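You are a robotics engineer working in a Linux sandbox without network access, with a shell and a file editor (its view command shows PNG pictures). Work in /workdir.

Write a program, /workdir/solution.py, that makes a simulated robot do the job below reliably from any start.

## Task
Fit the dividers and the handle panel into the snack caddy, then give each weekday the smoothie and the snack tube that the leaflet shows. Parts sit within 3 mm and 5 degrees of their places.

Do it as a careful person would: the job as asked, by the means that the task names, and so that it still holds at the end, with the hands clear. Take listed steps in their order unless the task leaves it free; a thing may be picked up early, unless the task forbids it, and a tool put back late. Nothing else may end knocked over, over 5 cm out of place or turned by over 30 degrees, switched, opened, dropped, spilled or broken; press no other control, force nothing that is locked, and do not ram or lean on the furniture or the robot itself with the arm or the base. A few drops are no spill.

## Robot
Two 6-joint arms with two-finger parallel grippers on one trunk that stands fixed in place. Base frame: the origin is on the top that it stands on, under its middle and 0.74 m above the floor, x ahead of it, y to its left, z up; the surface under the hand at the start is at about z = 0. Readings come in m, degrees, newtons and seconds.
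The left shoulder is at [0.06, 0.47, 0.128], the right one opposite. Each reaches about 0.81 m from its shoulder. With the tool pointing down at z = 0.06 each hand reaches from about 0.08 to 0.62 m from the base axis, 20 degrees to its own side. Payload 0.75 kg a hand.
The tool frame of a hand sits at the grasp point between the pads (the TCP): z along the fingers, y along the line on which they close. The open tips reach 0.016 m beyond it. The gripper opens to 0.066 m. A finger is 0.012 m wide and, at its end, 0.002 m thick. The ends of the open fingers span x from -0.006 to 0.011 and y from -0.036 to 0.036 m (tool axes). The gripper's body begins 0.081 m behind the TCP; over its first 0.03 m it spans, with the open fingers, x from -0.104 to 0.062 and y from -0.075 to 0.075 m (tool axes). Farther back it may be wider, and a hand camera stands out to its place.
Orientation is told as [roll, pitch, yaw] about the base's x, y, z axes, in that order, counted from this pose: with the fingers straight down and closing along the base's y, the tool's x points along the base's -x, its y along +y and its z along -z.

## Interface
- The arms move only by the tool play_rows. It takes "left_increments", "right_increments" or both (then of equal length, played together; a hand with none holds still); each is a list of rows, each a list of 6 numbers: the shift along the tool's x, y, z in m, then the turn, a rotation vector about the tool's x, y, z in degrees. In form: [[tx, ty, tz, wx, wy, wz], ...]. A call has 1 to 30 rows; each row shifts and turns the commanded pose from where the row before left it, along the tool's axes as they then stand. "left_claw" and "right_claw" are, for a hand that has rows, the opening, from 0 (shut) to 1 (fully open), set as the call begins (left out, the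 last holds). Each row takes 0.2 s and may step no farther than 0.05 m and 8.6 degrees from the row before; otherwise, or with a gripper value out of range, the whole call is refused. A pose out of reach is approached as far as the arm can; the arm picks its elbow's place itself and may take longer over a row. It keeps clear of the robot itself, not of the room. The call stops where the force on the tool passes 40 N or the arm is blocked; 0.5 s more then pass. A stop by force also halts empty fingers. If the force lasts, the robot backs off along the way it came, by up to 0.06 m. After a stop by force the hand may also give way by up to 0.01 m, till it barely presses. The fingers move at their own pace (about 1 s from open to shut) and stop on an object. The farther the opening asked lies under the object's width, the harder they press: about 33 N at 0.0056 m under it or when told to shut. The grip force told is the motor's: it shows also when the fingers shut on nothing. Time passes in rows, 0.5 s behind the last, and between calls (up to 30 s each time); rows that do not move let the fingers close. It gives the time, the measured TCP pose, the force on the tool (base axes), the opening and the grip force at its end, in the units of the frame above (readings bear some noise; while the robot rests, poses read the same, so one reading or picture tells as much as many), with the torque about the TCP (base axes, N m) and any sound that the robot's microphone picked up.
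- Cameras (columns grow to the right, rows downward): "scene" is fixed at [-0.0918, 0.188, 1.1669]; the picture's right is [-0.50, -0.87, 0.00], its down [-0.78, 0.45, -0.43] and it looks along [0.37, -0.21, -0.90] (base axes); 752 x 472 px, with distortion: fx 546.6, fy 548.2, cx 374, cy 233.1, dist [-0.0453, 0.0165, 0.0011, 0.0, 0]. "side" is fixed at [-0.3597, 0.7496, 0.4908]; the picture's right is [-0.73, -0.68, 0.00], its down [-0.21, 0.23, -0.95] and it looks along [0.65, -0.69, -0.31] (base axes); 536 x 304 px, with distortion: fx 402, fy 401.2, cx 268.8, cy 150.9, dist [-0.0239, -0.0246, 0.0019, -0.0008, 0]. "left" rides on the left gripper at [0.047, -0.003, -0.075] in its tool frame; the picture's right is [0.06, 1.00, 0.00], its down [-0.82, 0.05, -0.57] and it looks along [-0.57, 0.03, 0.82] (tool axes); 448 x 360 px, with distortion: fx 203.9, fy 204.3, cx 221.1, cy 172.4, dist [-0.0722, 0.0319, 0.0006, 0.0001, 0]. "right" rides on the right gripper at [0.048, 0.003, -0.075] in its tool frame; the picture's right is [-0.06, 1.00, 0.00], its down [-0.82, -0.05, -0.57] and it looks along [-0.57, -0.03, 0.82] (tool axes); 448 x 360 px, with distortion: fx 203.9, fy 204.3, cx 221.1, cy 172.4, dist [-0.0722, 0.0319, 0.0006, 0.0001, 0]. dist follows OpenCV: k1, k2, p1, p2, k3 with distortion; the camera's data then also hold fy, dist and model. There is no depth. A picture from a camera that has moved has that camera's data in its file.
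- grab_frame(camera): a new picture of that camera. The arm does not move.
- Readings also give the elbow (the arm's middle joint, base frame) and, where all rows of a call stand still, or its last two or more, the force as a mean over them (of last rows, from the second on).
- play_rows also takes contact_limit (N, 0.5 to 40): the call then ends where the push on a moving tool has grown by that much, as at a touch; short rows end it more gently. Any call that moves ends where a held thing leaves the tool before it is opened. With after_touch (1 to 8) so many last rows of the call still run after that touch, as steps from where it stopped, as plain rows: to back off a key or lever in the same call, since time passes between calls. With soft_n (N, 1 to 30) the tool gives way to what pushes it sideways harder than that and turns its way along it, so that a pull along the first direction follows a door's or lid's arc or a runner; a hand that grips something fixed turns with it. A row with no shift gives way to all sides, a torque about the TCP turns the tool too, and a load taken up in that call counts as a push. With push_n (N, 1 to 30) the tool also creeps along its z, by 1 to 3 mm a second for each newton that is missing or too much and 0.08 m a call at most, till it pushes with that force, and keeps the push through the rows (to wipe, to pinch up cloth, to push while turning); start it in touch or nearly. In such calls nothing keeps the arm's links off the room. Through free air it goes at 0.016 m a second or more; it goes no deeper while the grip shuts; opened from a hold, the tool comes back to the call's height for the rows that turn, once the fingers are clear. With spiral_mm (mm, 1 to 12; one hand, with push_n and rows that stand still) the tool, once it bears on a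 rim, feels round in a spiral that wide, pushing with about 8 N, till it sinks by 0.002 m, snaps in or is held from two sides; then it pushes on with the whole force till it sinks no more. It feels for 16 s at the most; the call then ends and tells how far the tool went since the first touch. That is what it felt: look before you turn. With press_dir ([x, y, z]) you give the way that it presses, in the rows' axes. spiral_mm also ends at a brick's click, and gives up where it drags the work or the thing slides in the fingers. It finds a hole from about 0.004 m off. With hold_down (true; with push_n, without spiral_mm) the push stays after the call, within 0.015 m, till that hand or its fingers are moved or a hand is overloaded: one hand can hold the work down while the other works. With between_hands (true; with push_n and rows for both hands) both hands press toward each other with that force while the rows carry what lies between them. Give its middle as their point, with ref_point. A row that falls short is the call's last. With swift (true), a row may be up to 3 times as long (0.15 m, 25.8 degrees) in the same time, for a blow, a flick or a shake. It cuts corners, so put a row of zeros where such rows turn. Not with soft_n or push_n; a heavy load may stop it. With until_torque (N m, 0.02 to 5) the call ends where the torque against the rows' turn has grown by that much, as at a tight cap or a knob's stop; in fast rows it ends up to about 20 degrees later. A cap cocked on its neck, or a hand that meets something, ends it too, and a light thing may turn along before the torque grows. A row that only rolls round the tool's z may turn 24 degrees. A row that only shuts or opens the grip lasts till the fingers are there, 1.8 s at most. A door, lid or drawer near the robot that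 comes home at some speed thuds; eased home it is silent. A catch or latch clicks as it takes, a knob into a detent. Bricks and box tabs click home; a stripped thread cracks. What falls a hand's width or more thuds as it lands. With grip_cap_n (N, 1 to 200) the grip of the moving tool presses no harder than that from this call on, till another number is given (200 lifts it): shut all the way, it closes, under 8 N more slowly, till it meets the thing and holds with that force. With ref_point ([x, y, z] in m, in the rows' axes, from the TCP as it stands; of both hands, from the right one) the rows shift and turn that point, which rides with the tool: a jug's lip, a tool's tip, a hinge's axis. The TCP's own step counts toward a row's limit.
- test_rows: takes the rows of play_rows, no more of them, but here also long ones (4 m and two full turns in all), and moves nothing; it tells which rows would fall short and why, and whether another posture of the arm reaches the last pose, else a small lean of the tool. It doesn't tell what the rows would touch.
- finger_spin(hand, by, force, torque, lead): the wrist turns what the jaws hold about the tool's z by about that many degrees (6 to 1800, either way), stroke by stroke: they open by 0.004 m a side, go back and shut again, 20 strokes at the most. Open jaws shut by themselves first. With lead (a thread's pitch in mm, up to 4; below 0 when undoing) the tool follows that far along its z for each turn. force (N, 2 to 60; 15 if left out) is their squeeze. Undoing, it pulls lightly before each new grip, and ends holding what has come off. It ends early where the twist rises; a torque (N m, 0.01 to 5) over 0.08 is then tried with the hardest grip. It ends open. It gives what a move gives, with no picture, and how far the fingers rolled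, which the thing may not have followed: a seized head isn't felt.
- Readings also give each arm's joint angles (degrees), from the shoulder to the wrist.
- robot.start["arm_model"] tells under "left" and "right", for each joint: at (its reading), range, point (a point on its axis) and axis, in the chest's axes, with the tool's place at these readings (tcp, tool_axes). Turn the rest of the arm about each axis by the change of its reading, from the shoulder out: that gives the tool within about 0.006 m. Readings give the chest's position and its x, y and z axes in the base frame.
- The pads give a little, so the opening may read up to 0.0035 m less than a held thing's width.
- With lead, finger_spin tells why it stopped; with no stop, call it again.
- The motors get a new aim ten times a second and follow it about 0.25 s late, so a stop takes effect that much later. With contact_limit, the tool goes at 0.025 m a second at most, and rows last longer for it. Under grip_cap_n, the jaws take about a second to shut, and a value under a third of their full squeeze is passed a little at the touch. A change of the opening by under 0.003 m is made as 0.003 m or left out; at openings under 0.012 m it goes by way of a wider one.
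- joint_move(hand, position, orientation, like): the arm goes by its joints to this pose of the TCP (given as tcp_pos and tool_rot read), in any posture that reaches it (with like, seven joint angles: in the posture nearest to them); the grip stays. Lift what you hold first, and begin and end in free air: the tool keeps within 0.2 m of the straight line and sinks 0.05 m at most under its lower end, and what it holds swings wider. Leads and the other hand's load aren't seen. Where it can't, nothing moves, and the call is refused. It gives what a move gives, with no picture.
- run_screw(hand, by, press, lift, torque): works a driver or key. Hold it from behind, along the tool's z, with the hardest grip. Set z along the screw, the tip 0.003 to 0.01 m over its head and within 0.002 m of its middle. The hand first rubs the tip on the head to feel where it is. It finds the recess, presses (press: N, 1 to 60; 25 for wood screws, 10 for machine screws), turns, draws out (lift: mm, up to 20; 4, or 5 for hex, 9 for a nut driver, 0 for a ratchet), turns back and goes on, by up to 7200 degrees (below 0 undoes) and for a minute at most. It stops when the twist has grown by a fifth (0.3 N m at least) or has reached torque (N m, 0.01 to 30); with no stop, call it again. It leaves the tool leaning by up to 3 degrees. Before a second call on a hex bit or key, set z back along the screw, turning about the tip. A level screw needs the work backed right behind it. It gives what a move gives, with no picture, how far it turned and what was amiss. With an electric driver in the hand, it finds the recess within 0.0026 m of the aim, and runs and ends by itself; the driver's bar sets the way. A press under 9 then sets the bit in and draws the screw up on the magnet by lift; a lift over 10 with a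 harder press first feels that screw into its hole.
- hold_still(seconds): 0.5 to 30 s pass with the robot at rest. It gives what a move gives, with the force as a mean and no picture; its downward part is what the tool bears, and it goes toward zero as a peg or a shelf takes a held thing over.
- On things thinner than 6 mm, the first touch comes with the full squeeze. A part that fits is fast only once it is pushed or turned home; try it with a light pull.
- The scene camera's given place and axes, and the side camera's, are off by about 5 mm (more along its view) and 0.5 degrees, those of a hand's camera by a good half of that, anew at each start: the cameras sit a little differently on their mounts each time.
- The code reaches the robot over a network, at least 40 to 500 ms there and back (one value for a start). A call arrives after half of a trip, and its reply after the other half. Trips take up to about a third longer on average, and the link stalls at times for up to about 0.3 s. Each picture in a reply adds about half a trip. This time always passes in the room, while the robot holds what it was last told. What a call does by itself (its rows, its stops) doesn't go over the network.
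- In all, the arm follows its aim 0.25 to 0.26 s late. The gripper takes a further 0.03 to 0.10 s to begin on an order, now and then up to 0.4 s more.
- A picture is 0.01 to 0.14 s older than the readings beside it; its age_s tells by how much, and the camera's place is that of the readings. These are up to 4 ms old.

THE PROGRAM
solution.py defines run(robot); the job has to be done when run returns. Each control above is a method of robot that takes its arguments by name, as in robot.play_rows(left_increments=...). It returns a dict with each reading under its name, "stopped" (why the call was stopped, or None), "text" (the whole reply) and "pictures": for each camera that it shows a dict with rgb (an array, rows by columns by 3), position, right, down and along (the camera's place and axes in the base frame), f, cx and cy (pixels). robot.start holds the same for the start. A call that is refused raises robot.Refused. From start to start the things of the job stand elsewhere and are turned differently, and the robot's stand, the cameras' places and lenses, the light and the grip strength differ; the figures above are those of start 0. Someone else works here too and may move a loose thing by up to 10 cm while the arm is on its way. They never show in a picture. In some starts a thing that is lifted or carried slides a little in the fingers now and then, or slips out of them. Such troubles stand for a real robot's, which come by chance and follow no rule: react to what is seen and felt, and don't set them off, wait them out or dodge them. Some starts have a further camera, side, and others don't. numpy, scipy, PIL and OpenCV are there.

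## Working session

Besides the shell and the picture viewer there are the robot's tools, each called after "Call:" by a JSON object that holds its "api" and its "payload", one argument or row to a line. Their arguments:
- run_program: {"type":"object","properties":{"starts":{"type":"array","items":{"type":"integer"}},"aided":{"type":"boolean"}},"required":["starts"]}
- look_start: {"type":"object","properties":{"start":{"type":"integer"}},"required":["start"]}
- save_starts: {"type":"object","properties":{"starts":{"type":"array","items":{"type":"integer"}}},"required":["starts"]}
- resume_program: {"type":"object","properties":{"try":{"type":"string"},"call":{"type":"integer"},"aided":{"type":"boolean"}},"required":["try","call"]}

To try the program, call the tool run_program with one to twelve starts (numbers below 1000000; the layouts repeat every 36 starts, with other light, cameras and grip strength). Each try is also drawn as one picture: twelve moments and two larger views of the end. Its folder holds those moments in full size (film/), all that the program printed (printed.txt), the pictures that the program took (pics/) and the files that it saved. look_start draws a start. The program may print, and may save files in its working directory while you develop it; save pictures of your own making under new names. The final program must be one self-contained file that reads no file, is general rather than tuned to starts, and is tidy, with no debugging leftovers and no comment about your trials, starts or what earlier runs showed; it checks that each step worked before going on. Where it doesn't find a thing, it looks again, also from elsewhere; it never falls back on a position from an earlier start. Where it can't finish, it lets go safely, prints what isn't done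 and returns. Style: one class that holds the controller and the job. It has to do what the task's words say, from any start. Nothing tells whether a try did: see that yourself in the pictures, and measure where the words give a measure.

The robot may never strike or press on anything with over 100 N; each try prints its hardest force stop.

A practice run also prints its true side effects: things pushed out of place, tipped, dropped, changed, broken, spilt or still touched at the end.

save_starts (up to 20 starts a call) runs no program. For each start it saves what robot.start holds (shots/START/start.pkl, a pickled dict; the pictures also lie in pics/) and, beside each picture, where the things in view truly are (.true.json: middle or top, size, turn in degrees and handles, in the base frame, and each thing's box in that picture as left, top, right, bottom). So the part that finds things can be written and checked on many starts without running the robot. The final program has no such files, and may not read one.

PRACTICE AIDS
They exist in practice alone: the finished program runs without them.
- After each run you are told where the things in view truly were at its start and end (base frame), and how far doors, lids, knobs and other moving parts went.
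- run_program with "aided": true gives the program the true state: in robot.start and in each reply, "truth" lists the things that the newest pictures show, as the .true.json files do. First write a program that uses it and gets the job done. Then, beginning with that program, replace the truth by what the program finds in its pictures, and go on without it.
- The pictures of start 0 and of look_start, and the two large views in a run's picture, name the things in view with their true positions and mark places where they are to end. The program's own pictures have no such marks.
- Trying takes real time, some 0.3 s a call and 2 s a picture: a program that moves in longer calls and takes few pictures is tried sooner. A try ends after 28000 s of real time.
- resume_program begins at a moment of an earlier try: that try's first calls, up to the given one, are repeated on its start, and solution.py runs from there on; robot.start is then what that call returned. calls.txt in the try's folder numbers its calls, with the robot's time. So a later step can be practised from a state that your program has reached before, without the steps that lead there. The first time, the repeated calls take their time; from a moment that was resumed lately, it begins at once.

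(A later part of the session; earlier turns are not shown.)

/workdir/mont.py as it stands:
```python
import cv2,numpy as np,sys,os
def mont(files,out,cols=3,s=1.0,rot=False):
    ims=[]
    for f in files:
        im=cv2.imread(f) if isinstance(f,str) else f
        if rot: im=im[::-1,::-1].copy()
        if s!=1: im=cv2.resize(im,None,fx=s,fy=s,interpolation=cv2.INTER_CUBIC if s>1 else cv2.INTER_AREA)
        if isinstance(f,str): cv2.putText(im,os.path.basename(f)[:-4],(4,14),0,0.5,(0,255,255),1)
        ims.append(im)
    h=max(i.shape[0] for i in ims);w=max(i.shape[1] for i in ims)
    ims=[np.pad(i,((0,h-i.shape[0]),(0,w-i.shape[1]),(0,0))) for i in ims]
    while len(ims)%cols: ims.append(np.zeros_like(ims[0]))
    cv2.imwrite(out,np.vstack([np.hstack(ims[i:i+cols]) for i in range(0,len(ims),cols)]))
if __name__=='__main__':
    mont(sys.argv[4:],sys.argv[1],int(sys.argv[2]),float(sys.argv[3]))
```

View /workdir/v/a.png

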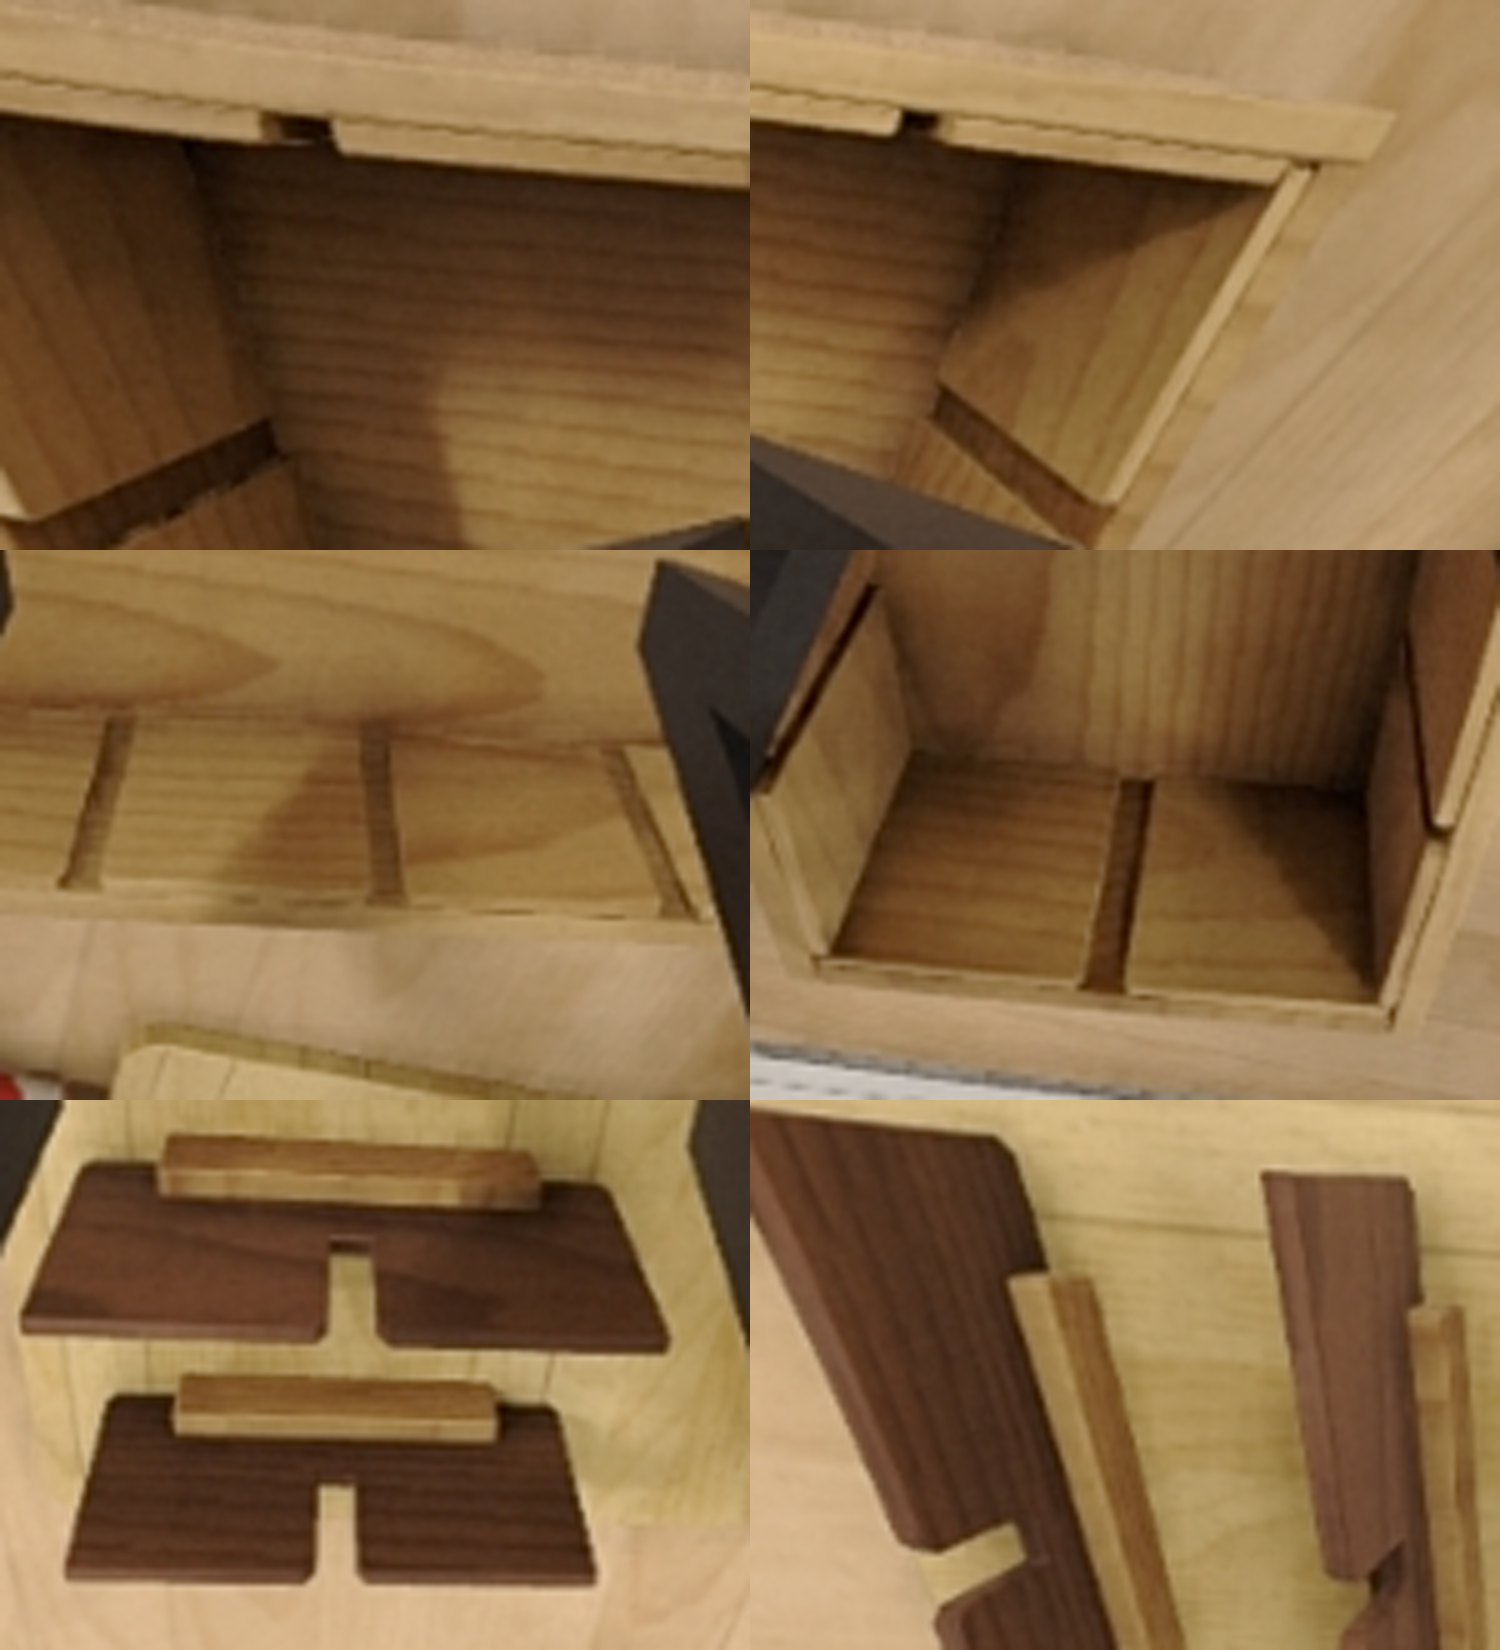

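```bash
cd /workdir; mkdir -p src
cat > src/00_core.py <<'E'
import numpy as np
import cv2
from scipy.spatial.transform import Rotation

DOWN = np.diag([-1.0, 1.0, -1.0])
LINK_TO_TOOL = np.array([[0.0, 0, 1], [0, 1, 0], [-1, 0, 0]])


def rot(axis, degrees):
    c, s = np.cos(np.radians(degrees)), np.sin(np.radians(degrees))
    return np.array({"x": [[1, 0, 0], [0, c, -s], [0, s, c]],
                     "y": [[c, 0, s], [0, 1, 0], [-s, 0, c]],
                     "z": [[c, -s, 0], [s, c, 0], [0, 0, 1]]}[axis], float)


def pose(position=(0, 0, 0), rotation=None):
    T = np.eye(4)
    T[:3, 3] = position
    if rotation is not None:
        T[:3, :3] = rotation
    return T


def inv(T):
    return pose(-T[:3, :3].T @ T[:3, 3], T[:3, :3].T)


def apply(T, points):
    return np.asarray(points, float) @ T[:3, :3].T + T[:3, 3]


def twist(v):
    """Pose from a shift (m) and a rotation vector (radians)."""
    return pose(v[:3], cv2.Rodrigues(np.array(v[3:], float))[0])


def untwist(T):
    return np.r_[T[:3, 3], Rotation.from_matrix(T[:3, :3]).as_rotvec()]


def wrap(degrees, period=360.0):
    return (degrees + period / 2) % period - period / 2


def heading(T):
    return np.degrees(np.arctan2(T[1, 0], T[0, 0]))


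def tool_pose(position, yaw, lean=0.0):
    """Fingers down, turned by yaw; a positive lean swings the wrist to the hand camera's side."""
    return pose(position, rot("z", yaw) @ rot("y", -lean) @ DOWN)


class Camera:
    """A picture with its lens and its pose (x right, y down, z along the view)."""

    def __init__(self, picture):
        self.rgb = np.ascontiguousarray(picture["rgb"])
        self.K = np.array([[picture["f"], 0, picture["cx"]],
                           [0, picture.get("fy", picture["f"]), picture["cy"]], [0, 0, 1.0]])
        self.dist = np.array(picture.get("dist", np.zeros(5)), float)
        u, _, vt = np.linalg.svd(np.array([picture["right"], picture["down"], picture["along"]]).T)
        self.T = pose(picture["position"], u @ vt)
        self.height, self.width = self.rgb.shape[:2]

    def pixels(self, local):
        """Pixels of points in the camera's axes; points far outside the view stay outside it."""
        z = np.maximum(local[..., 2], 1e-4)
        x, y = local[..., 0] / z, local[..., 1] / z
        r2 = np.minimum(x * x + y * y, 3.0)
        k1, k2, p1, p2, k3 = self.dist
        gain = 1 + r2 * (k1 + r2 * (k2 + r2 * k3))
        xc, yc = np.clip(x, -2, 2), np.clip(y, -2, 2)
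        u = x * gain + 2 * p1 * xc * yc + p2 * (r2 + 2 * xc * xc)
        v = y * gain + p1 * (r2 + 2 * yc * yc) + 2 * p2 * xc * yc
        return np.stack([self.K[0, 0] * u + self.K[0, 2], self.K[1, 1] * v + self.K[1, 2]], -1)

    def project(self, points):
        return self.pixels(apply(inv(self.T), points))

    def rays(self, pixels):
        flat = cv2.undistortPoints(np.asarray(pixels, float).reshape(-1, 1, 2), self.K, self.dist)[:, 0]
        return np.c_[flat, np.ones(len(flat))] @ self.T[:3, :3].T

    def on_level(self, pixels, z):
        rays = self.rays(pixels)
        return self.T[:3, 3] + rays * ((z - self.T[2, 3]) / rays[:, 2:])


class Chain:
    """Kinematics of one arm. Joints (degrees): waist, shoulder, elbow, forearm roll, wrist, tool roll."""

    def __init__(self, model, chest):
        points = np.array(model["point"]) + chest
        self.shoulder = points[1]
        self.upper = np.linalg.norm(points[3] - points[1])
        self.fore = np.linalg.norm(points[5] - points[3])
        self.hand = np.linalg.norm(np.array(model["tcp"]) + chest - points[5])
        mirror = np.sign(model["axis"][0][2])
        self.signs = np.array([mirror, 1, 1, mirror, 1, mirror])
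        q = self.from_reading(model["at"])
        elbow = rot("z", -q[0]) @ (points[3] - points[1])
        self.bend = np.degrees(np.arctan2(elbow[0], elbow[2])) - q[1]
        self.limits = np.delete(np.array(model["range"]), 2, axis=0)

    def from_reading(self, angles):
        return np.delete(np.array(angles, float), 2) * self.signs

    def to_reading(self, q):
        return np.insert(q * self.signs, 2, 0.0).tolist()

    def frames(self, q):
        """Elbow, wrist and tool pose."""
        waist = rot("z", q[0])
        elbow = self.shoulder + waist @ rot("y", q[1] + self.bend) @ [0, 0, self.upper]
        forearm = waist @ rot("y", q[1] + q[2] - 90)
        wrist = elbow + forearm[:, 0] * self.fore
        R = forearm @ rot("x", q[3]) @ rot("y", q[4]) @ rot("x", q[5]) @ LINK_TO_TOOL
        return elbow, wrist, pose(wrist + R[:, 2] * self.hand, R)

    def forward(self, q):
        return self.frames(q)[2]

    def solve(self, T, near=None):
        """Joints for a tool pose, with the wrist turned the way of near; None where out of reach."""
        d = T[:3, 3] - T[:3, 2] * self.hand - self.shoulder
        span = np.linalg.norm(d)
        if not 0.08 < span < self.upper + self.fore - 1e-4:
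            return None
        at_shoulder = np.arccos((self.upper ** 2 + span ** 2 - self.fore ** 2) / (2 * self.upper * span))
        at_elbow = np.arccos((self.upper ** 2 + self.fore ** 2 - span ** 2) / (2 * self.upper * self.fore))
        waist = np.degrees(np.arctan2(d[1], d[0]))
        shoulder = np.degrees(np.arctan2(np.hypot(d[0], d[1]), d[2]) - at_shoulder) - self.bend
        elbow = 180 - np.degrees(at_elbow) + self.bend
        M = (rot("z", waist) @ rot("y", shoulder + elbow - 90)).T @ T[:3, :3] @ LINK_TO_TOOL.T
        pitch = np.degrees(np.arccos(np.clip(M[0, 0], -1, 1)))
        roll = np.degrees(np.arctan2(M[1, 0], -M[2, 0]))
        spin = np.degrees(np.arctan2(M[0, 1], M[0, 2]))
        q = np.array([waist, shoulder, elbow, roll, pitch, spin])
        if near is None:
            return q
        if abs(wrap(roll - near[3])) > 90:
            q[3:] = roll + 180, -pitch, spin + 180
        return near + wrap(q - near)
E
cat > src/exp_util.py <<'E'
import pickle, time
class Exp:
    def __init__(s, robot):
        s.robot=robot; s.r=robot.start; s.log=[]
        s.ch={h:Chain(robot.start['arm_model'][h],np.array(robot.start['chest position'])) for h in('left','right')}
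        s.cmd={h:s.read(h) for h in s.ch}
    def read(s,h):
        return pose(s.r[h+'_tcp_pos'],Rotation.from_euler('xyz',s.r[h+'_tool_rot'],degrees=True).as_matrix()@DOWN)
    def q(s,h): return s.ch[h].from_reading(s.r[h+'_joint angles'])
    def rec(s,h,tag=''):
        s.log.append(dict(h=h,tag=tag,cmd=s.cmd[h].copy(),T=s.read(h),q=s.q(h),r={k:v for k,v in s.r.items() if k not in('text','truth')}))
    def path(s,h,Ts,tag='',**k):
        rows=[];c=s.cmd[h]
        for T in Ts:
            v=untwist(inv(c)@T);rows.append(list(v[:3])+list(np.degrees(v[3:])));c=T
        for i in range(0,len(rows),30):
            s.r=s.robot.play_rows(**{h+'_increments':rows[i:i+30]},**k)
        s.cmd[h]=c; s.rec(h,tag)
        if s.r['stopped']: print('STOP',s.r['stopped'])
    def go(s,h,T,sp=0.04,sa=8,tag='',**k):
        c=s.cmd[h];v=untwist(inv(c)@T)
        n=int(max(1,np.ceil(np.linalg.norm(v[:3])/sp),np.ceil(np.degrees(np.linalg.norm(v[3:]))/sa)))
        s.path(h,[c@twist(v*(i+1)/n) for i in range(n)],tag,**k)
    def jm(s,h,T,like=None,tag='jm'):
        k={} if like is None else dict(like=s.ch[h].to_reading(like))
        s.r=s.robot.joint_move(hand=h,position=T[:3,3].tolist(),orientation=Rotation.from_matrix(T[:3,:3]@DOWN).as_euler('xyz',degrees=True).tolist(),**k)
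        s.cmd[h]=T.copy(); s.rec(h,tag)
    def snap(s,c):
        r=s.robot.grab_frame(camera=c)
        s.log[-1].setdefault('pics',{})[c]=r['pictures'][c]; s.log[-1]['truth']=r.get('truth')
    def save(s): pickle.dump(dict(log=s.log,start=s.robot.start),open('log.pkl','wb'))
E
cat > src/exp1.py <<'E'
def run(robot):
    e=Exp(robot);h='left';ch=e.ch[h]
    for h in e.ch:
        print(e.q(h),e.ch[h].solve(e.read(h)),untwist(inv(e.read(h))@e.ch[h].forward(e.q(h))))
    h='left'
    for T in (tool_pose([0.3,0.26,0.17],0),tool_pose([0.24,0.02,0.12],-80)):
        e.go(h,pose([0,0,0.06])@T)
        e.jm(h,T); print(e.r['text'][:400])
        q0=ch.solve(T)
        e.snap(h)
        for a in list(range(1,9))+list(range(7,-9,-1))+list(range(-7,9)):
            e.path(h,[ch.forward(q0+a*0.2*np.array([1,1,-1,1,1,1]))],tag='step'); e.snap(h)
        e.go(h,pose([0,0,0.06])@T)
    e.save()
E
cat src/00_core.py src/exp_util.py src/exp1.py > solution.py
```

```text
(no output)
```

Call:
{"api": "run_program", "payload": {
  "starts": [0]
}}

```text
start 0: the program ran to its end; ended at 114 s after 168 calls; force stops 0; side effects: none; picture: runs/004_start0/film.png
truly, at the start (base frame, m): snack caddy middle [0.218, -0.07, 0.028], turned 13.0 degrees; divider middle [0.293, 0.342, 0.034], turned 0.0 degrees; divider middle [0.293, 0.282, 0.034], turned 0.0 degrees; divider middle [0.293, 0.222, 0.034], turned 0.0 degrees; divider middle [0.293, 0.162, 0.034], turned 0.0 degrees; handle panel middle [0.408, 0.252, 0.072], turned -90.0 degrees; strawberry smoothie middle [0.408, -0.315, 0.059], turned -105.0 degrees; mango smoothie middle [0.417, -0.169, 0.05], turned 98.0 degrees; blueberry smoothie middle [0.331, -0.337, 0.059], turned -11.0 degrees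; strawberry smoothie middle [0.478, -0.554, 0.02], turned 3.0 degrees; mango smoothie middle [0.408, -0.381, 0.059], turned -69.0 degrees; raisin tube middle [0.171, -0.257, 0.018], turned -91.0 degrees; pistachio tube middle [0.272, -0.426, 0.05], turned -71.0 degrees; apricot tube middle [0.071, -0.334, 0.041], turned 2.0 degrees; cashew tube middle [0.342, -0.241, 0.05], turned 7.0 degrees; almond tube middle [0.432, -0.23, 0.05], turned -101.0 degrees
truly, at the end (base frame, m): snack caddy middle [0.218, -0.07, 0.028], turned 13.0 degrees; divider middle [0.293, 0.342, 0.034], turned 0.0 degrees; divider middle [0.293, 0.282, 0.034], turned 0.0 degrees; divider middle [0.293, 0.222, 0.034], turned 0.0 degrees; divider middle [0.293, 0.162, 0.034], turned 0.0 degrees; handle panel middle [0.408, 0.252, 0.072], turned -90.0 degrees; strawberry smoothie middle [0.408, -0.315, 0.059], turned -105.0 degrees; mango smoothie middle [0.417, -0.169, 0.05], turned 98.0 degrees; blueberry smoothie middle [0.331, -0.337, 0.059], turned -11.0 degrees; strawberry smoothie middle [0.478, -0.554, 0.02], turned 3.0 degrees; mango smoothie middle [0.408, -0.381, 0.059], turned -69.0 degrees; raisin tube middle [0.171, -0.257, 0.018], turned -91.0 degrees; pistachio tube middle [0.272, -0.426, 0.05], turned -71.0 degrees; apricot tube middle [0.071, -0.334, 0.041], turned 2.0 degrees; cashew tube middle [0.342, -0.241, 0.05], turned 7.0 degrees; almond tube middle [0.432, -0.23, 0.05], turned -101.0 degrees
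[-0.3 -3.5 87.6  0.1 97.1 -0.2] [-2.78078643e-01 -3.47513489e+00  8.76391671e+01  9.48898729e-02
  9.70364293e+01 -2.66393974e-01] [ 1.71961968e-04 -1.09261823e-04 -3.48025774e-04 -9.62546806e-05
 -9.09305685e-06  1.52844783e-03]
[ 2.19e+01 -1.82e+01  1.01e+02 -1.00e-01  9.82e+01  2.16e+01] [ 21.95820325 -18.18521807 101.09805612  -0.13389807  98.10812455
  21.63657203] [ 2.94742753e-05 -1.68066643e-04 -5.73261015e-04 -6.95673718e-04
 -1.15638172e-04  2.97440833e-04]
time_s: 3.0
left_tcp_pos: [0.2996, 0.2608, 0.169]
left_tool_rot: [0.3, 0.2, 0.1]
left_wrist_force: [0.5, 0.2, 1.9]
left_ft_torque: [0.04, -0.01, 0.05]
left_opening: 0.066
left_grip_force: 0.1
left_joint angles: [41.2, -6.3, 0.0, 108.6, 0.0, 78.1, 41.2]
left_elbow: [0.08, 0.4529, 0.4329]
right_tcp_pos: [0.2984, -0.3744, 0.2691]
right_tool_rot: [-0.5, 0.9, 0.3]
right_wrist_force: [-2.1, -1.3, -1.6]

time_s: 60.0
left_tcp_pos: [0.2409, 0.0217, 0.1157]
left_tool_rot: [-0.3, 0.9, -79.6]
left_wrist_force: [0.2, -1.1, 1.3]
left_ft_torque: [0.03, -0.04, 0.06]
left_opening: 0.066
left_grip_force: 0.1
left_joint angles: [68.0, 27.5, 0.0, 72.3, 0.1, 81.1, -11.7]
left_elbow: [0.1318, 0.293, 0.367]
right_tcp_pos: [0.2984, -0.3744, 0.2691]
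right_tool_rot: [-0.5, 1.0, 0.3]
right_wrist_force: [-0.9, -1.4,
```

```bash
cd /workdir; cat src/00_core.py > core.py; python3 - <<'E'
from core import *
import pickle
np.set_printoptions(precision=2,suppress=True,linewidth=200)
d=pickle.load(open('runs/004_start0/log.pkl','rb'))
ch=Chain(d['start']['arm_model']['left'],np.array(d['start']['chest position']))
print(ch.upper,ch.fore,ch.hand,ch.bend,ch.shoulder)
q0=None
for l in d['log']:
    if l['tag']=='jm': q0=ch.solve(l['cmd']); print('q0',q0); g0=None
    if 'pics' in l:
        qc=ch.solve(l['cmd']);qm=ch.solve(l['T'])
        print('%5.1f'%(qc-q0)[0],qm-q0,'err',qm-qc,np.array(l['r']['left_wrist_force']))
E
```

```text
0.3059008662949486 0.29996861502497224 0.19974886733095634 11.229350751776334 [0.06 0.47 0.13]
q0 [-41.16  -6.41 108.59   0.    77.82 -41.16]
  0.0 [ 0.    0.11  0.07  0.1   0.16 -0.12] err [ 0.    0.11  0.07  0.1   0.16 -0.12] [0.5 0.2 1.9]
  0.2 [ 0.01  0.46  0.23 -0.02  0.1   0.02] err [-0.19  0.26  0.43 -0.22 -0.1  -0.18] [-1.9  1.1  0.1]
  0.4 [0.26 0.62 0.25 0.16 0.32 0.33] err [-0.14  0.22  0.65 -0.24 -0.08 -0.07] [-2.   1.2 -0.5]
  0.6 [0.4  0.77 0.26 0.58 0.78 0.5 ] err [-0.2   0.17  0.86 -0.02  0.18 -0.1 ] [-3.9  3.  -1.6]
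  0.8 [0.59 0.98 0.04 0.59 0.91 0.58] err [-0.21  0.18  0.84 -0.21  0.11 -0.22] [-4.8  2.1 -1.7]
  1.0 [0.82 1.02 0.09 0.75 0.96 0.78] err [-0.18  0.02  1.09 -0.25 -0.04 -0.22] [-3.4  2.6 -1.8]
  1.2 [ 1.03  1.27 -0.22  0.86  1.22  1.07] err [-0.17  0.07  0.98 -0.34  0.02 -0.13] [-4.9  2.6 -1.5]
  1.4 [ 1.1   1.64 -0.53  1.4   1.46  1.14] err [-0.3   0.24  0.87 -0.    0.06 -0.26] [-4.8  3.  -1.8]
  1.6 [ 1.42  1.71 -0.58  1.43  1.57  1.55] err [-0.18  0.11  1.02 -0.17 -0.03 -0.05] [-3.3  2.  -1.6]
  1.4 [ 1.42  1.73 -0.59  1.44  1.71  1.45] err [0.02 0.33 0.81 0.04 0.31 0.05] [-2.5  2.9 -1.6]
  1.2 [ 1.4   1.65 -0.52  1.25  1.31  1.46] err [0.2  0.45 0.68 0.05 0.11 0.26] [0.7 1.6 0. ]
  1.0 [ 1.18  1.66 -0.55  1.07  1.06  1.27] err [0.18 0.66 0.45 0.07 0.06 0.27] [ 2.  -1.5  0.6]
  0.8 [ 0.77  1.74 -0.61  1.06  1.06  0.87] err [-0.03  0.94  0.19  0.26  0.26  0.07] [ 3.5 -2.1  1.1]
  0.6 [ 0.76  1.73 -0.53  0.89  0.72  0.79] err [0.16 1.13 0.07 0.29 0.12 0.19] [ 4.5 -3.   1.5]
  0.4 [ 0.63  1.63 -0.19  0.72  0.21  0.68] err [ 0.23  1.23  0.21  0.32 -0.19  0.28] [ 4.1 -3.1  1.3]
  0.2 [ 0.29  1.36  0.11  0.62 -0.02  0.26] err [ 0.09  1.16  0.31  0.42 -0.22  0.06] [ 4.4 -2.7  1.4]
  0.0 [0.26 1.21 0.11 0.25 0.08 0.21] err [0.26 1.21 0.11 0.25 0.08 0.21] [ 4.4 -3.4  0. ]
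 -0.2 [-0.03  0.87  0.42  0.14 -0.24 -0.16] err [ 0.17  1.07  0.22  0.34 -0.04  0.04] [ 4.3 -3.1  1.4]
 -0.4 [-0.24  0.59  0.7  -0.46 -0.48 -0.34] err [ 0.16  0.99  0.3  -0.06 -0.08  0.06] [ 4.2 -3.1  1.3]
 -0.6 [-0.44  0.43  0.99 -0.54 -0.68 -0.42] err [ 0.16  1.03  0.39  0.06 -0.08  0.18] [ 4.6 -3.1  1.3]
 -0.8 [-0.6   0.29  1.14 -0.63 -0.9  -0.66] err [ 0.2   1.09  0.34  0.17 -0.1   0.14] [ 3.3 -3.6  0.5]
 -1.0 [-0.9   0.32  1.14 -0.78 -1.07 -0.92] err [ 0.1   1.32  0.14  0.22 -0.07  0.08] [ 4.6 -3.1  1. ]
 -1.2 [-1.12  0.01  1.44 -0.87 -1.28 -1.22] err [ 0.08  1.21  0.24  0.33 -0.08 -0.02] [ 4.7 -2.5 -0.6]
 -1.4 [-1.21 -0.19  1.6  -1.39 -1.57 -1.29] err [ 0.19  1.21  0.2   0.01 -0.17  0.11] [ 4.7 -3.3  1.1]
 -1.6 [-1.23 -0.33  1.7  -1.39 -1.53 -1.31] err [0.37 1.27 0.1  0.21 0.07 0.29] [ 4.4 -2.9  1.3]
 -1.4 [-1.2  -0.4   1.73 -1.47 -1.56 -1.26] err [ 0.2   1.    0.33 -0.07 -0.16  0.14] [ 4.2 -3.2  2.1]
 -1.2 [-1.19 -0.44  1.77 -1.31 -1.29 -1.29] err [ 0.01  0.76  0.57 -0.11 -0.09 -0.09] [ 0.3  0.4 -0.7]
 -1.0 [-1.16 -0.41  1.75 -1.23 -1.21 -1.18] err [-0.16  0.59  0.75 -0.23 -0.21 -0.18] [0.  0.4 0. ]
 -0.8 [-1.14 -0.41  1.72 -1.   -0.99 -1.21] err [-0.34  0.39  0.92 -0.2  -0.19 -0.41] [-3.8  1.4 -1.5]
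 -0.6 [-0.84 -0.38  1.77 -0.92 -0.85 -0.93] err [-0.24  0.22  1.17 -0.32 -0.25 -0.33] [-4.6  2.  -2.4]
 -0.4 [-0.79 -0.1   1.5  -0.32 -0.61 -0.81] err [-0.39  0.3   1.1   0.08 -0.21 -0.41] [-3.8  3.3 -2.5]
 -0.2 [-0.63 -0.09  1.48 -0.32 -0.59 -0.76] err [-0.43  0.11  1.28 -0.12 -0.39 -0.56] [-2.3  1.9 -0.8]
  0.0 [-0.11  0.16  1.31 -0.15 -0.39 -0.27] err [-0.11  0.16  1.31 -0.15 -0.39 -0.27] [-4.2  2.4 -1.5]
  0.2 [ 0.09  0.45  0.97 -0.06 -0.14  0.01] err [-0.11  0.25  1.17 -0.26 -0.34 -0.19] [-3.9  2.8 -2.2]
  0.4 [0.18 0.56 0.73 0.18 0.18 0.15] err [-0.22  0.16  1.13 -0.22 -0.22 -0.25] [-3.3  2.8 -2.6]
  0.6 [0.31 0.69 0.45 0.27 0.54 0.27] err [-0.29  0.09  1.05 -0.33 -0.06 -0.33] [-3.9  3.  -2.2]
  0.8 [0.33 0.98 0.2  0.87 0.74 0.36] err [-0.47  0.18  1.    0.07 -0.06 -0.44] [-2.8  2.3 -1.6]
  1.0 [ 0.45  1.25 -0.05  0.97  0.93  0.47] err [-0.55  0.25  0.95 -0.03 -0.07 -0.53] [-4.8  3.3 -2.9]
  1.2 [ 0.79  1.5  -0.26  0.92  1.1   0.82] err [-0.41  0.3   0.94 -0.28 -0.1  -0.38] [-3.2  2.2 -1.9]
  1.4 [ 1.04  1.77 -0.46  1.03  1.23  1.05] err [-0.36  0.37  0.94 -0.37 -0.17 -0.35] [-4.6  2.1 -1.3]
  1.6 [ 1.21  2.   -0.76  1.58  1.6   1.31] err [-0.39  0.4   0.84 -0.02 -0.   -0.29] [-4.4  2.6 -1.1]
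q0 [-68.18  26.86  72.58   0.    80.56  11.82]
  0.0 [ 0.22  0.59 -0.12 -0.11  0.48 -0.16] err [ 0.22  0.59 -0.12 -0.11  0.48 -0.16] [ 0.2 -1.1  1.3]
  0.2 [ 0.25  0.72 -0.04 -0.09  0.35  0.06] err [ 0.05  0.52  0.16 -0.29  0.15 -0.14] [-0.5  1.8  1.2]
  0.4 [ 0.23  0.85 -0.05  0.43  0.24  0.26] err [-0.17  0.45  0.35  0.03 -0.16 -0.14] [0.8 0.5 1.5]
  0.6 [ 0.23  1.05 -0.05  0.66  0.59  0.32] err [-0.37  0.45  0.55  0.06 -0.01 -0.28] [-2.4  2.6 -0.4]
  0.8 [ 0.46  1.11 -0.04  0.67  0.53  0.55] err [-0.34  0.31  0.76 -0.13 -0.27 -0.25] [-1.5  1.3  0.7]
  1.0 [ 0.57  1.63 -0.32  0.89  1.26  0.63] err [-0.43  0.63  0.68 -0.11  0.26 -0.37] [-4.2  6.2 -0.2]
  1.2 [ 0.93  1.64 -0.31  0.91  1.24  0.99] err [-0.27  0.44  0.89 -0.29  0.04 -0.21] [-2.9  5.1  0.1]
  1.4 [ 1.24  1.78 -0.42  0.97  1.4   1.29] err [-0.16  0.38  0.98 -0.43 -0.   -0.11] [-3.7  7.2 -1.5]
  1.6 [ 1.25  2.1  -0.58  1.41  1.34  1.33] err [-0.35  0.5   1.02 -0.19 -0.26 -0.27] [-3.3  6.6 -1. ]
  1.4 [ 1.25  2.15 -0.72  1.46  1.62  1.33] err [-0.15  0.75  0.68  0.06  0.22 -0.07] [-2.6  7.3 -1.8]
  1.2 [ 1.27  2.14 -0.73  1.22  1.09  1.38] err [ 0.07  0.94  0.47  0.02 -0.11  0.18] [ 2.1 -2.6  0.8]
  1.0 [ 1.24  2.12 -0.71  1.19  0.98  1.25] err [ 0.24  1.12  0.29  0.19 -0.02  0.25] [ 3.4 -4.   1.8]
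  0.8 [ 1.    2.13 -0.68  1.18  0.95  1.01] err [0.2  1.33 0.12 0.38 0.15 0.21] [ 2.2 -5.   1. ]
  0.6 [ 1.03  2.09 -0.6   0.52  0.75  1.04] err [ 0.43  1.49  0.   -0.08  0.15  0.44] [ 2.2 -5.5 -0.2]
  0.4 [ 0.72  2.09 -0.58  0.51  0.73  0.84] err [ 0.32  1.69 -0.18  0.11  0.33  0.44] [ 2.6 -5.9  1.1]
  0.2 [0.51 2.06 0.15 0.33 0.18 0.64] err [ 0.31  1.86  0.35  0.13 -0.02  0.44] [ 3.1 -7.7  0.4]
  0.0 [0.19 1.85 0.37 0.39 0.05 0.32] err [0.19 1.85 0.37 0.39 0.05 0.32] [ 3.4 -6.4 -0.4]
 -0.2 [ 0.2   1.74  0.47 -0.17 -0.13  0.32] err [0.4  1.94 0.27 0.03 0.07 0.52] [ 2.6 -8.5 -0.1]
 -0.4 [-0.15  1.65  0.63 -0.18 -0.21 -0.03] err [0.25 2.05 0.23 0.22 0.19 0.37] [ 2.9 -6.3 -1.2]
 -0.6 [-0.26  1.24  0.97 -0.43 -0.79 -0.18] err [ 0.34  1.84  0.37  0.17 -0.19  0.42] [ 3.6 -8.1 -0.4]
 -0.8 [-0.5   1.07  1.11 -0.66 -0.82 -0.49] err [ 0.3   1.87  0.31  0.14 -0.02  0.31] [ 1.8 -6.8 -1.2]
 -1.0 [-0.76  0.97  1.18 -0.89 -0.86 -0.8 ] err [0.24 1.97 0.18 0.11 0.14 0.2 ] [ 4.1 -7.7  0. ]
 -1.2 [-0.88  0.8   1.24 -1.27 -1.09 -0.95] err [ 0.32  2.    0.04 -0.07  0.11  0.25] [ 3.6 -8.1 -0.6]
 -1.4 [-1.12  0.64  1.45 -1.37 -1.13 -1.07] err [0.28 2.04 0.05 0.03 0.27 0.33] [ 3.3 -6.7 -0.6]
 -1.6 [-1.36  0.13  2.05 -1.49 -1.81 -1.27] err [ 0.24  1.73  0.45  0.11 -0.21  0.33] [ 2.7 -7.6 -0.7]
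 -1.4 [-1.38  0.11  1.99 -1.38 -1.14 -1.33] err [0.02 1.51 0.59 0.02 0.26 0.07] [-0.1  3.5 -2.8]
 -1.2 [-1.36  0.11  1.96 -1.39 -1.2  -1.3 ] err [-0.16  1.31  0.76 -0.19 -0.   -0.1 ] [-0.2  1.1 -1. ]
 -1.0 [-1.31  0.17  1.83 -1.25 -0.96 -1.18] err [-0.31  1.17  0.83 -0.25  0.04 -0.18] [-2.4  4.8 -2.2]
 -0.8 [-1.03  0.13  1.56 -1.16 -0.76 -0.83] err [-0.23  0.93  0.76 -0.36  0.04 -0.03] [-2.9  4.6 -0.9]
 -0.6 [-1.05  0.16  1.5  -0.63 -0.62 -0.84] err [-0.45  0.76  0.9  -0.03 -0.02 -0.24] [-2.2  4.4 -0.5]
 -0.4 [-0.65  0.15  1.46 -0.62 -0.58 -0.54] err [-0.25  0.55  1.06 -0.22 -0.18 -0.14] [-2.1  1.4 -0.6]
 -0.2 [-0.48  0.2   1.28 -0.46 -0.16 -0.41] err [-0.28  0.4   1.08 -0.26  0.04 -0.21] [-3.6  8.  -0.9]
  0.0 [-0.34  0.18  1.38  0.   -0.54 -0.34] err [-0.34  0.18  1.38  0.   -0.54 -0.34] [-1.6  3.9 -0.4]
  0.2 [-0.02  0.28  1.24  0.01 -0.5   0.08] err [-0.22  0.08  1.44 -0.19 -0.7  -0.12] [-3.7  4.4 -0.4]
  0.4 [ 0.25  0.55  1.23  0.15 -0.17  0.43] err [-0.15  0.15  1.63 -0.25 -0.57  0.03] [-2.6  4.7  0.2]
  0.6 [0.46 0.84 0.87 0.34 0.26 0.6 ] err [-0.14  0.24  1.47 -0.26 -0.34 -0.  ] [-3.8  7.7 -1. ]
  0.8 [0.63 1.15 0.59 0.51 0.51 0.84] err [-0.17  0.35  1.39 -0.29 -0.29  0.04] [-3.1  7.2 -1.2]
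  1.0 [0.81 1.14 0.5  0.94 0.61 1.06] err [-0.19  0.14  1.5  -0.06 -0.39  0.06] [-3.9  6.  -0.9]
  1.2 [1.01 1.42 0.21 1.02 0.91 1.24] err [-0.19  0.22  1.41 -0.18 -0.29  0.04] [-2.5  7.2 -1.6]
  1.4 [1.38 1.54 0.18 1.06 0.91 1.61] err [-0.02  0.14  1.58 -0.34 -0.49  0.21] [-3.9  6.1 -2. ]
  1.6 [ 1.49  1.94 -0.34  1.13  1.31  1.71] err [-0.11  0.34  1.26 -0.47 -0.29  0.11] [-3.4  6.1 -1.5]
```

```bash
cd /workdir
cat > src/exp2.py <<'E'
def run(robot):
    e=Exp(robot)
    tr={t['name']:t for t in robot.start['truth']}
    cad=tr['snack caddy'];c=np.array(cad['centre']);c[2]=0
    rng=np.random.default_rng(1)
    def reach(h,T):
        q=e.ch[h].solve(T)
        return q is not None and q[2]>30 and abs(q[5])<160 and abs(q[3])<100
    def tour(h,gen,n):
        P=[]
        while len(P)<n:
            T=gen()
            if reach(h,T): P.append(T)
        P.sort(key=lambda T:e.ch[h].solve(T)[5])
        for T in P:
            q0=e.ch[h].solve(e.cmd[h]);q1=e.ch[h].solve(T)
            k=int(np.abs(q1-q0).max()/4)+2
            e.path(h,[e.ch[h].forward(q0+(q1-q0)*(i+1)/k) for i in range(k)]+[T],tag=gen.__name__)
            e.snap(h)
    def aim(c,yaw,z,lean):
        T=tool_pose([0,0,z],yaw,lean)
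        ray=T[:3,:3]@[-0.35,0,0.93];cam=apply(T,[0.047,0,-0.075])
        hit=cam+ray*(0.04-cam[2])/ray[2]
        T[:2,3]=c[:2]-hit[:2]+rng.normal(0,0.012,2)
        return T
    def rack(): return aim(np.array([0.31,0.25]),rng.uniform(-170,70),rng.uniform(0.18,0.21),rng.uniform(-15,10))
    def lcad(): return aim(c,rng.uniform(-200,60),rng.uniform(0.15,0.18),rng.uniform(-10,25))
    def rcad(): return aim(c,rng.uniform(-90,200),rng.uniform(0.16,0.19),rng.uniform(-10,25))
    e.go('left',tool_pose([0.28,0.28,0.22],0))
    tour('left',rack,10)
    tour('left',lcad,16)
    h='left';q0=e.ch[h].solve(e.cmd[h]);q1=e.ch[h].solve(tool_pose([0.33,0.42,0.22],0))
    e.path(h,[e.ch[h].forward(q0+(q1-q0)*(i+1)/40) for i in range(40)])
    tour('right',rcad,20)
    e.save()
E
cat src/00_core.py src/exp_util.py src/exp2.py > solution.py
```

```text
(no output)
```

Call:
{"api": "run_program", "payload": {
  "starts": [1,2,13],
  "aided": true
}}

```text
start 1: the program ran to its end; ended at 138 s after 97 calls; force stops 0; side effects: none; picture: runs/005_start1/film.png
truly, at the start (base frame, m): snack caddy middle [0.267, 0.021, 0.028], turned 170.0 degrees; divider middle [0.293, 0.342, 0.034], turned 0.0 degrees; divider middle [0.293, 0.282, 0.034], turned 0.0 degrees; divider middle [0.293, 0.222, 0.034], turned 0.0 degrees; divider middle [0.293, 0.162, 0.034], turned 0.0 degrees; handle panel middle [0.408, 0.252, 0.072], turned -90.0 degrees; strawberry smoothie middle [0.52, -0.391, 0.02], turned 93.0 degrees; mango smoothie middle [0.435, -0.177, 0.05], turned 99.0 degrees; blueberry smoothie middle [0.408, -0.249, 0.059], turned -87.0 degrees; strawberry smoothie middle [0.29, -0.476, 0.059], turned -28.0 degrees; mango smoothie middle [0.394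, -0.401, 0.059], turned -4.0 degrees; raisin tube middle [0.162, -0.259, 0.041], turned -157.0 degrees; pistachio tube middle [0.333, -0.381, 0.05], turned -84.0 degrees; apricot tube middle [0.253, -0.35, 0.05], turned 81.0 degrees; cashew tube middle [0.333, -0.315, 0.05], turned -100.0 degrees; almond tube middle [0.29, -0.249, 0.05], turned -112.0 degrees
truly, at the end (base frame, m): snack caddy middle [0.267, 0.021, 0.028], turned 170.0 degrees; divider middle [0.293, 0.342, 0.034], turned 0.0 degrees; divider middle [0.293, 0.282, 0.034], turned 0.0 degrees; divider middle [0.293, 0.222, 0.034], turned 0.0 degrees; divider middle [0.293, 0.162, 0.034], turned 0.0 degrees; handle panel middle [0.408, 0.252, 0.072], turned -90.0 degrees; strawberry smoothie middle [0.52, -0.391, 0.02], turned 93.0 degrees; mango smoothie middle [0.435, -0.177, 0.05], turned 99.0 degrees; blueberry smoothie middle [0.408, -0.249, 0.059], turned -87.0 degrees; strawberry smoothie middle [0.29, -0.476, 0.059], turned -28.0 degrees; mango smoothie middle [0.394, -0.401, 0.059], turned -4.0 degrees; raisin tube middle [0.162, -0.259, 0.041], turned -157.0 degrees; pistachio tube middle [0.333, -0.381, 0.05], turned -84.0 degrees; apricot tube middle [0.253, -0.35, 0.05], turned 81.0 degrees; cashew tube middle [0.333, -0.315, 0.05], turned -100.0 degrees; almond tube middle [0.29, -0.249, 0.05], turned -112.0 degrees

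start 2: the program ran to its end; ended at 137 s after 97 calls; force stops 0; side effects: none; picture: runs/005_start2/film.png
truly, at the start (base frame, m): snack caddy middle [0.309, -0.027, 0.028], turned -18.0 degrees; divider middle [0.293, 0.342, 0.034], turned 0.0 degrees; divider middle [0.293, 0.282, 0.034], turned 0.0 degrees; divider middle [0.293, 0.222, 0.034], turned 0.0 degrees; divider middle [0.293, 0.162, 0.034], turned 0.0 degrees; handle panel middle [0.408, 0.252, 0.072], turned -90.0 degrees; strawberry smoothie middle [0.378, -0.314, 0.059], turned -179.0 degrees; mango smoothie middle [0.333, -0.249, 0.059], turned -96.0 degrees; blueberry smoothie middle [0.408, -0.249, 0.059], turned -87.0 degrees; strawberry smoothie middle [0.382, -0.467, 0.059], turned -111.0 degrees; mango smoothie middle [0.408, -0.381, 0.059], turned -69.0 degrees; raisin tube middle [0.058, -0.259, 0.041], turned 28.0 degrees; pistachio tube middle [0.345, -0.392, 0.05], turned 70.0 degrees; apricot tube middle [0.255, -0.345, 0.05], turned 168.0 degrees; cashew tube middle [0.319, -0.321, 0.05], turned -57.0 degrees; almond tube middle [0.258, -0.249, 0.05], turned -108.0 degrees
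truly, at the end (base frame, m): snack caddy middle [0.309, -0.027, 0.028], turned -18.0 degrees; divider middle [0.293, 0.342, 0.034], turned 0.0 degrees; divider middle [0.293, 0.282, 0.034], turned 0.0 degrees; divider middle [0.293, 0.222, 0.034], turned 0.0 degrees; divider middle [0.293, 0.162, 0.034], turned 0.0 degrees; handle panel middle [0.408, 0.252, 0.072], turned -90.0 degrees; strawberry smoothie middle [0.378, -0.314, 0.059], turned -179.0 degrees; mango smoothie middle [0.333, -0.249, 0.059], turned -96.0 degrees; blueberry smoothie middle [0.408, -0.249, 0.059], turned -87.0 degrees; strawberry smoothie middle [0.382, -0.467, 0.059], turned -111.0 degrees; mango smoothie middle [0.408, -0.381, 0.059], turned -69.0 degrees; raisin tube middle [0.058, -0.259, 0.041], turned 28.0 degrees; pistachio tube middle [0.345, -0.392, 0.05], turned 70.0 degrees; apricot tube middle [0.255, -0.345, 0.05], turned 168.0 degrees; cashew tube middle [0.319, -0.321, 0.05], turned -57.0 degrees; almond tube middle [0.258, -0.249, 0.05], turned -108.0 degrees

start 13: the program ran to its end; ended at 142 s after 97 calls; force stops 0; side effects: none; picture: runs/005_start13/film.png
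truly, at the start (base frame, m): snack caddy middle [0.239, -0.056, 0.028], turned 63.0 degrees; divider middle [0.293, 0.342, 0.034], turned 0.0 degrees; divider middle [0.293, 0.282, 0.034], turned 0.0 degrees; divider middle [0.293, 0.222, 0.034], turned 0.0 degrees; divider middle [0.293, 0.162, 0.034], turned 0.0 degrees; handle panel middle [0.408, 0.252, 0.072], turned -90.0 degrees; strawberry smoothie middle [0.442, -0.176, 0.05], turned 1.0 degrees; mango smoothie middle [0.333, -0.249, 0.059], turned -96.0 degrees; blueberry smoothie middle [0.423, -0.281, 0.059], turned 130.0 degrees; strawberry smoothie middle [0.424, -0.467, 0.059], turned 82.0 degrees; mango smoothie middle [0.435, -0.399, 0.059], turned -152.0 degrees; raisin tube middle [0.085, -0.272, 0.041], turned 167.0 degrees; pistachio tube middle [0.349, -0.382, 0.05], turned 173.0 degrees; apricot tube middle [0.235, -0.404, 0.05], turned -93.0 degrees; cashew tube middle [0.347, -0.319, 0.05], turned 76.0 degrees; almond tube middle [0.172, -0.238, 0.018], turned -87.0 degrees
truly, at the end (base frame, m): snack caddy middle [0.239, -0.056, 0.028], turned 63.0 degrees; divider middle [0.293, 0.342, 0.034], turned 0.0 degrees; divider middle [0.293, 0.282, 0.034], turned 0.0 degrees; divider middle [0.293, 0.222, 0.034], turned 0.0 degrees; divider middle [0.293, 0.162, 0.034], turned 0.0 degrees; handle panel middle [0.408, 0.252, 0.072], turned -90.0 degrees; strawberry smoothie middle [0.442, -0.176, 0.05], turned 1.0 degrees; mango smoothie middle [0.333, -0.249, 0.059], turned -96.0 degrees; blueberry smoothie middle [0.423, -0.281, 0.059], turned 130.0 degrees; strawberry smoothie middle [0.424, -0.467, 0.059], turned 82.0 degrees; mango smoothie middle [0.435, -0.399, 0.059], turned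 -152.0 degrees; raisin tube middle [0.085, -0.272, 0.041], turned 167.0 degrees; pistachio tube middle [0.349, -0.382, 0.05], turned 173.0 degrees; apricot tube middle [0.235, -0.404, 0.05], turned -93.0 degrees; cashew tube middle [0.347, -0.319, 0.05], turned 76.0 degrees; almond tube middle [0.172, -0.238, 0.018], turned -87.0 degrees
```

```bash
cd /workdir; cat > ov1.py <<'E'
from core import *
import pickle,sys
from mont import mont
d=pickle.load(open(sys.argv[1]+'/log.pkl','rb'))
tr=d['start']['truth']
def draw(cam,t,im):
    T=pose(t['centre'],rot('z',t['yaw']));s=np.array(t['size'])/2
    for a in range(3):
        for i in(-1,1):
            for j in(-1,1):
                p=np.zeros((12,3));p[:,a]=np.linspace(-1,1,12);p[:,(a+1)%3]=i;p[:,(a+2)%3]=j
                if a!=2 and p[0,2]<0 and 'caddy' in t['name']: continue
                cv2.polylines(im,[(cam.project(apply(T,p*s))*8).astype(np.int32)],False,(0,255,0),1,cv2.LINE_AA,3)
ims=[]
L=[l for l in d['log'] if 'pics' in l]
for l in L[1::4]:
    cam=Camera(l['pics'][l['h']]);im=cam.rgb[...,::-1].copy()
    for t in tr:
        if t['name'] in('snack caddy','divider'): draw(cam,t,im)
    ims.append(im)
mont(ims,'v/a.png',3,1)
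print(np.round(inv(L[0]['T'])@Camera(L[0]['pics']['left']).T,4));print(np.round(inv(L[-1]['T'])@Camera(L[-1]['pics']['right']).T,4))
E
python3 ov1.py runs/005_start1
```

```text
[[ 0.0593 -0.8157 -0.5754  0.0478]
 [ 0.9982  0.0493  0.033  -0.0028]
 [ 0.0014 -0.5763  0.8172 -0.0761]
 [ 0.      0.      0.      1.    ]]
[[-5.910e-02 -8.167e-01 -5.740e-01  4.720e-02]
 [ 9.983e-01 -4.810e-02 -3.420e-02  4.000e-03]
 [ 3.000e-04 -5.750e-01  8.181e-01 -7.560e-02]
 [ 0.000e+00  0.000e+00  0.000e+00  1.000e+00]]
```

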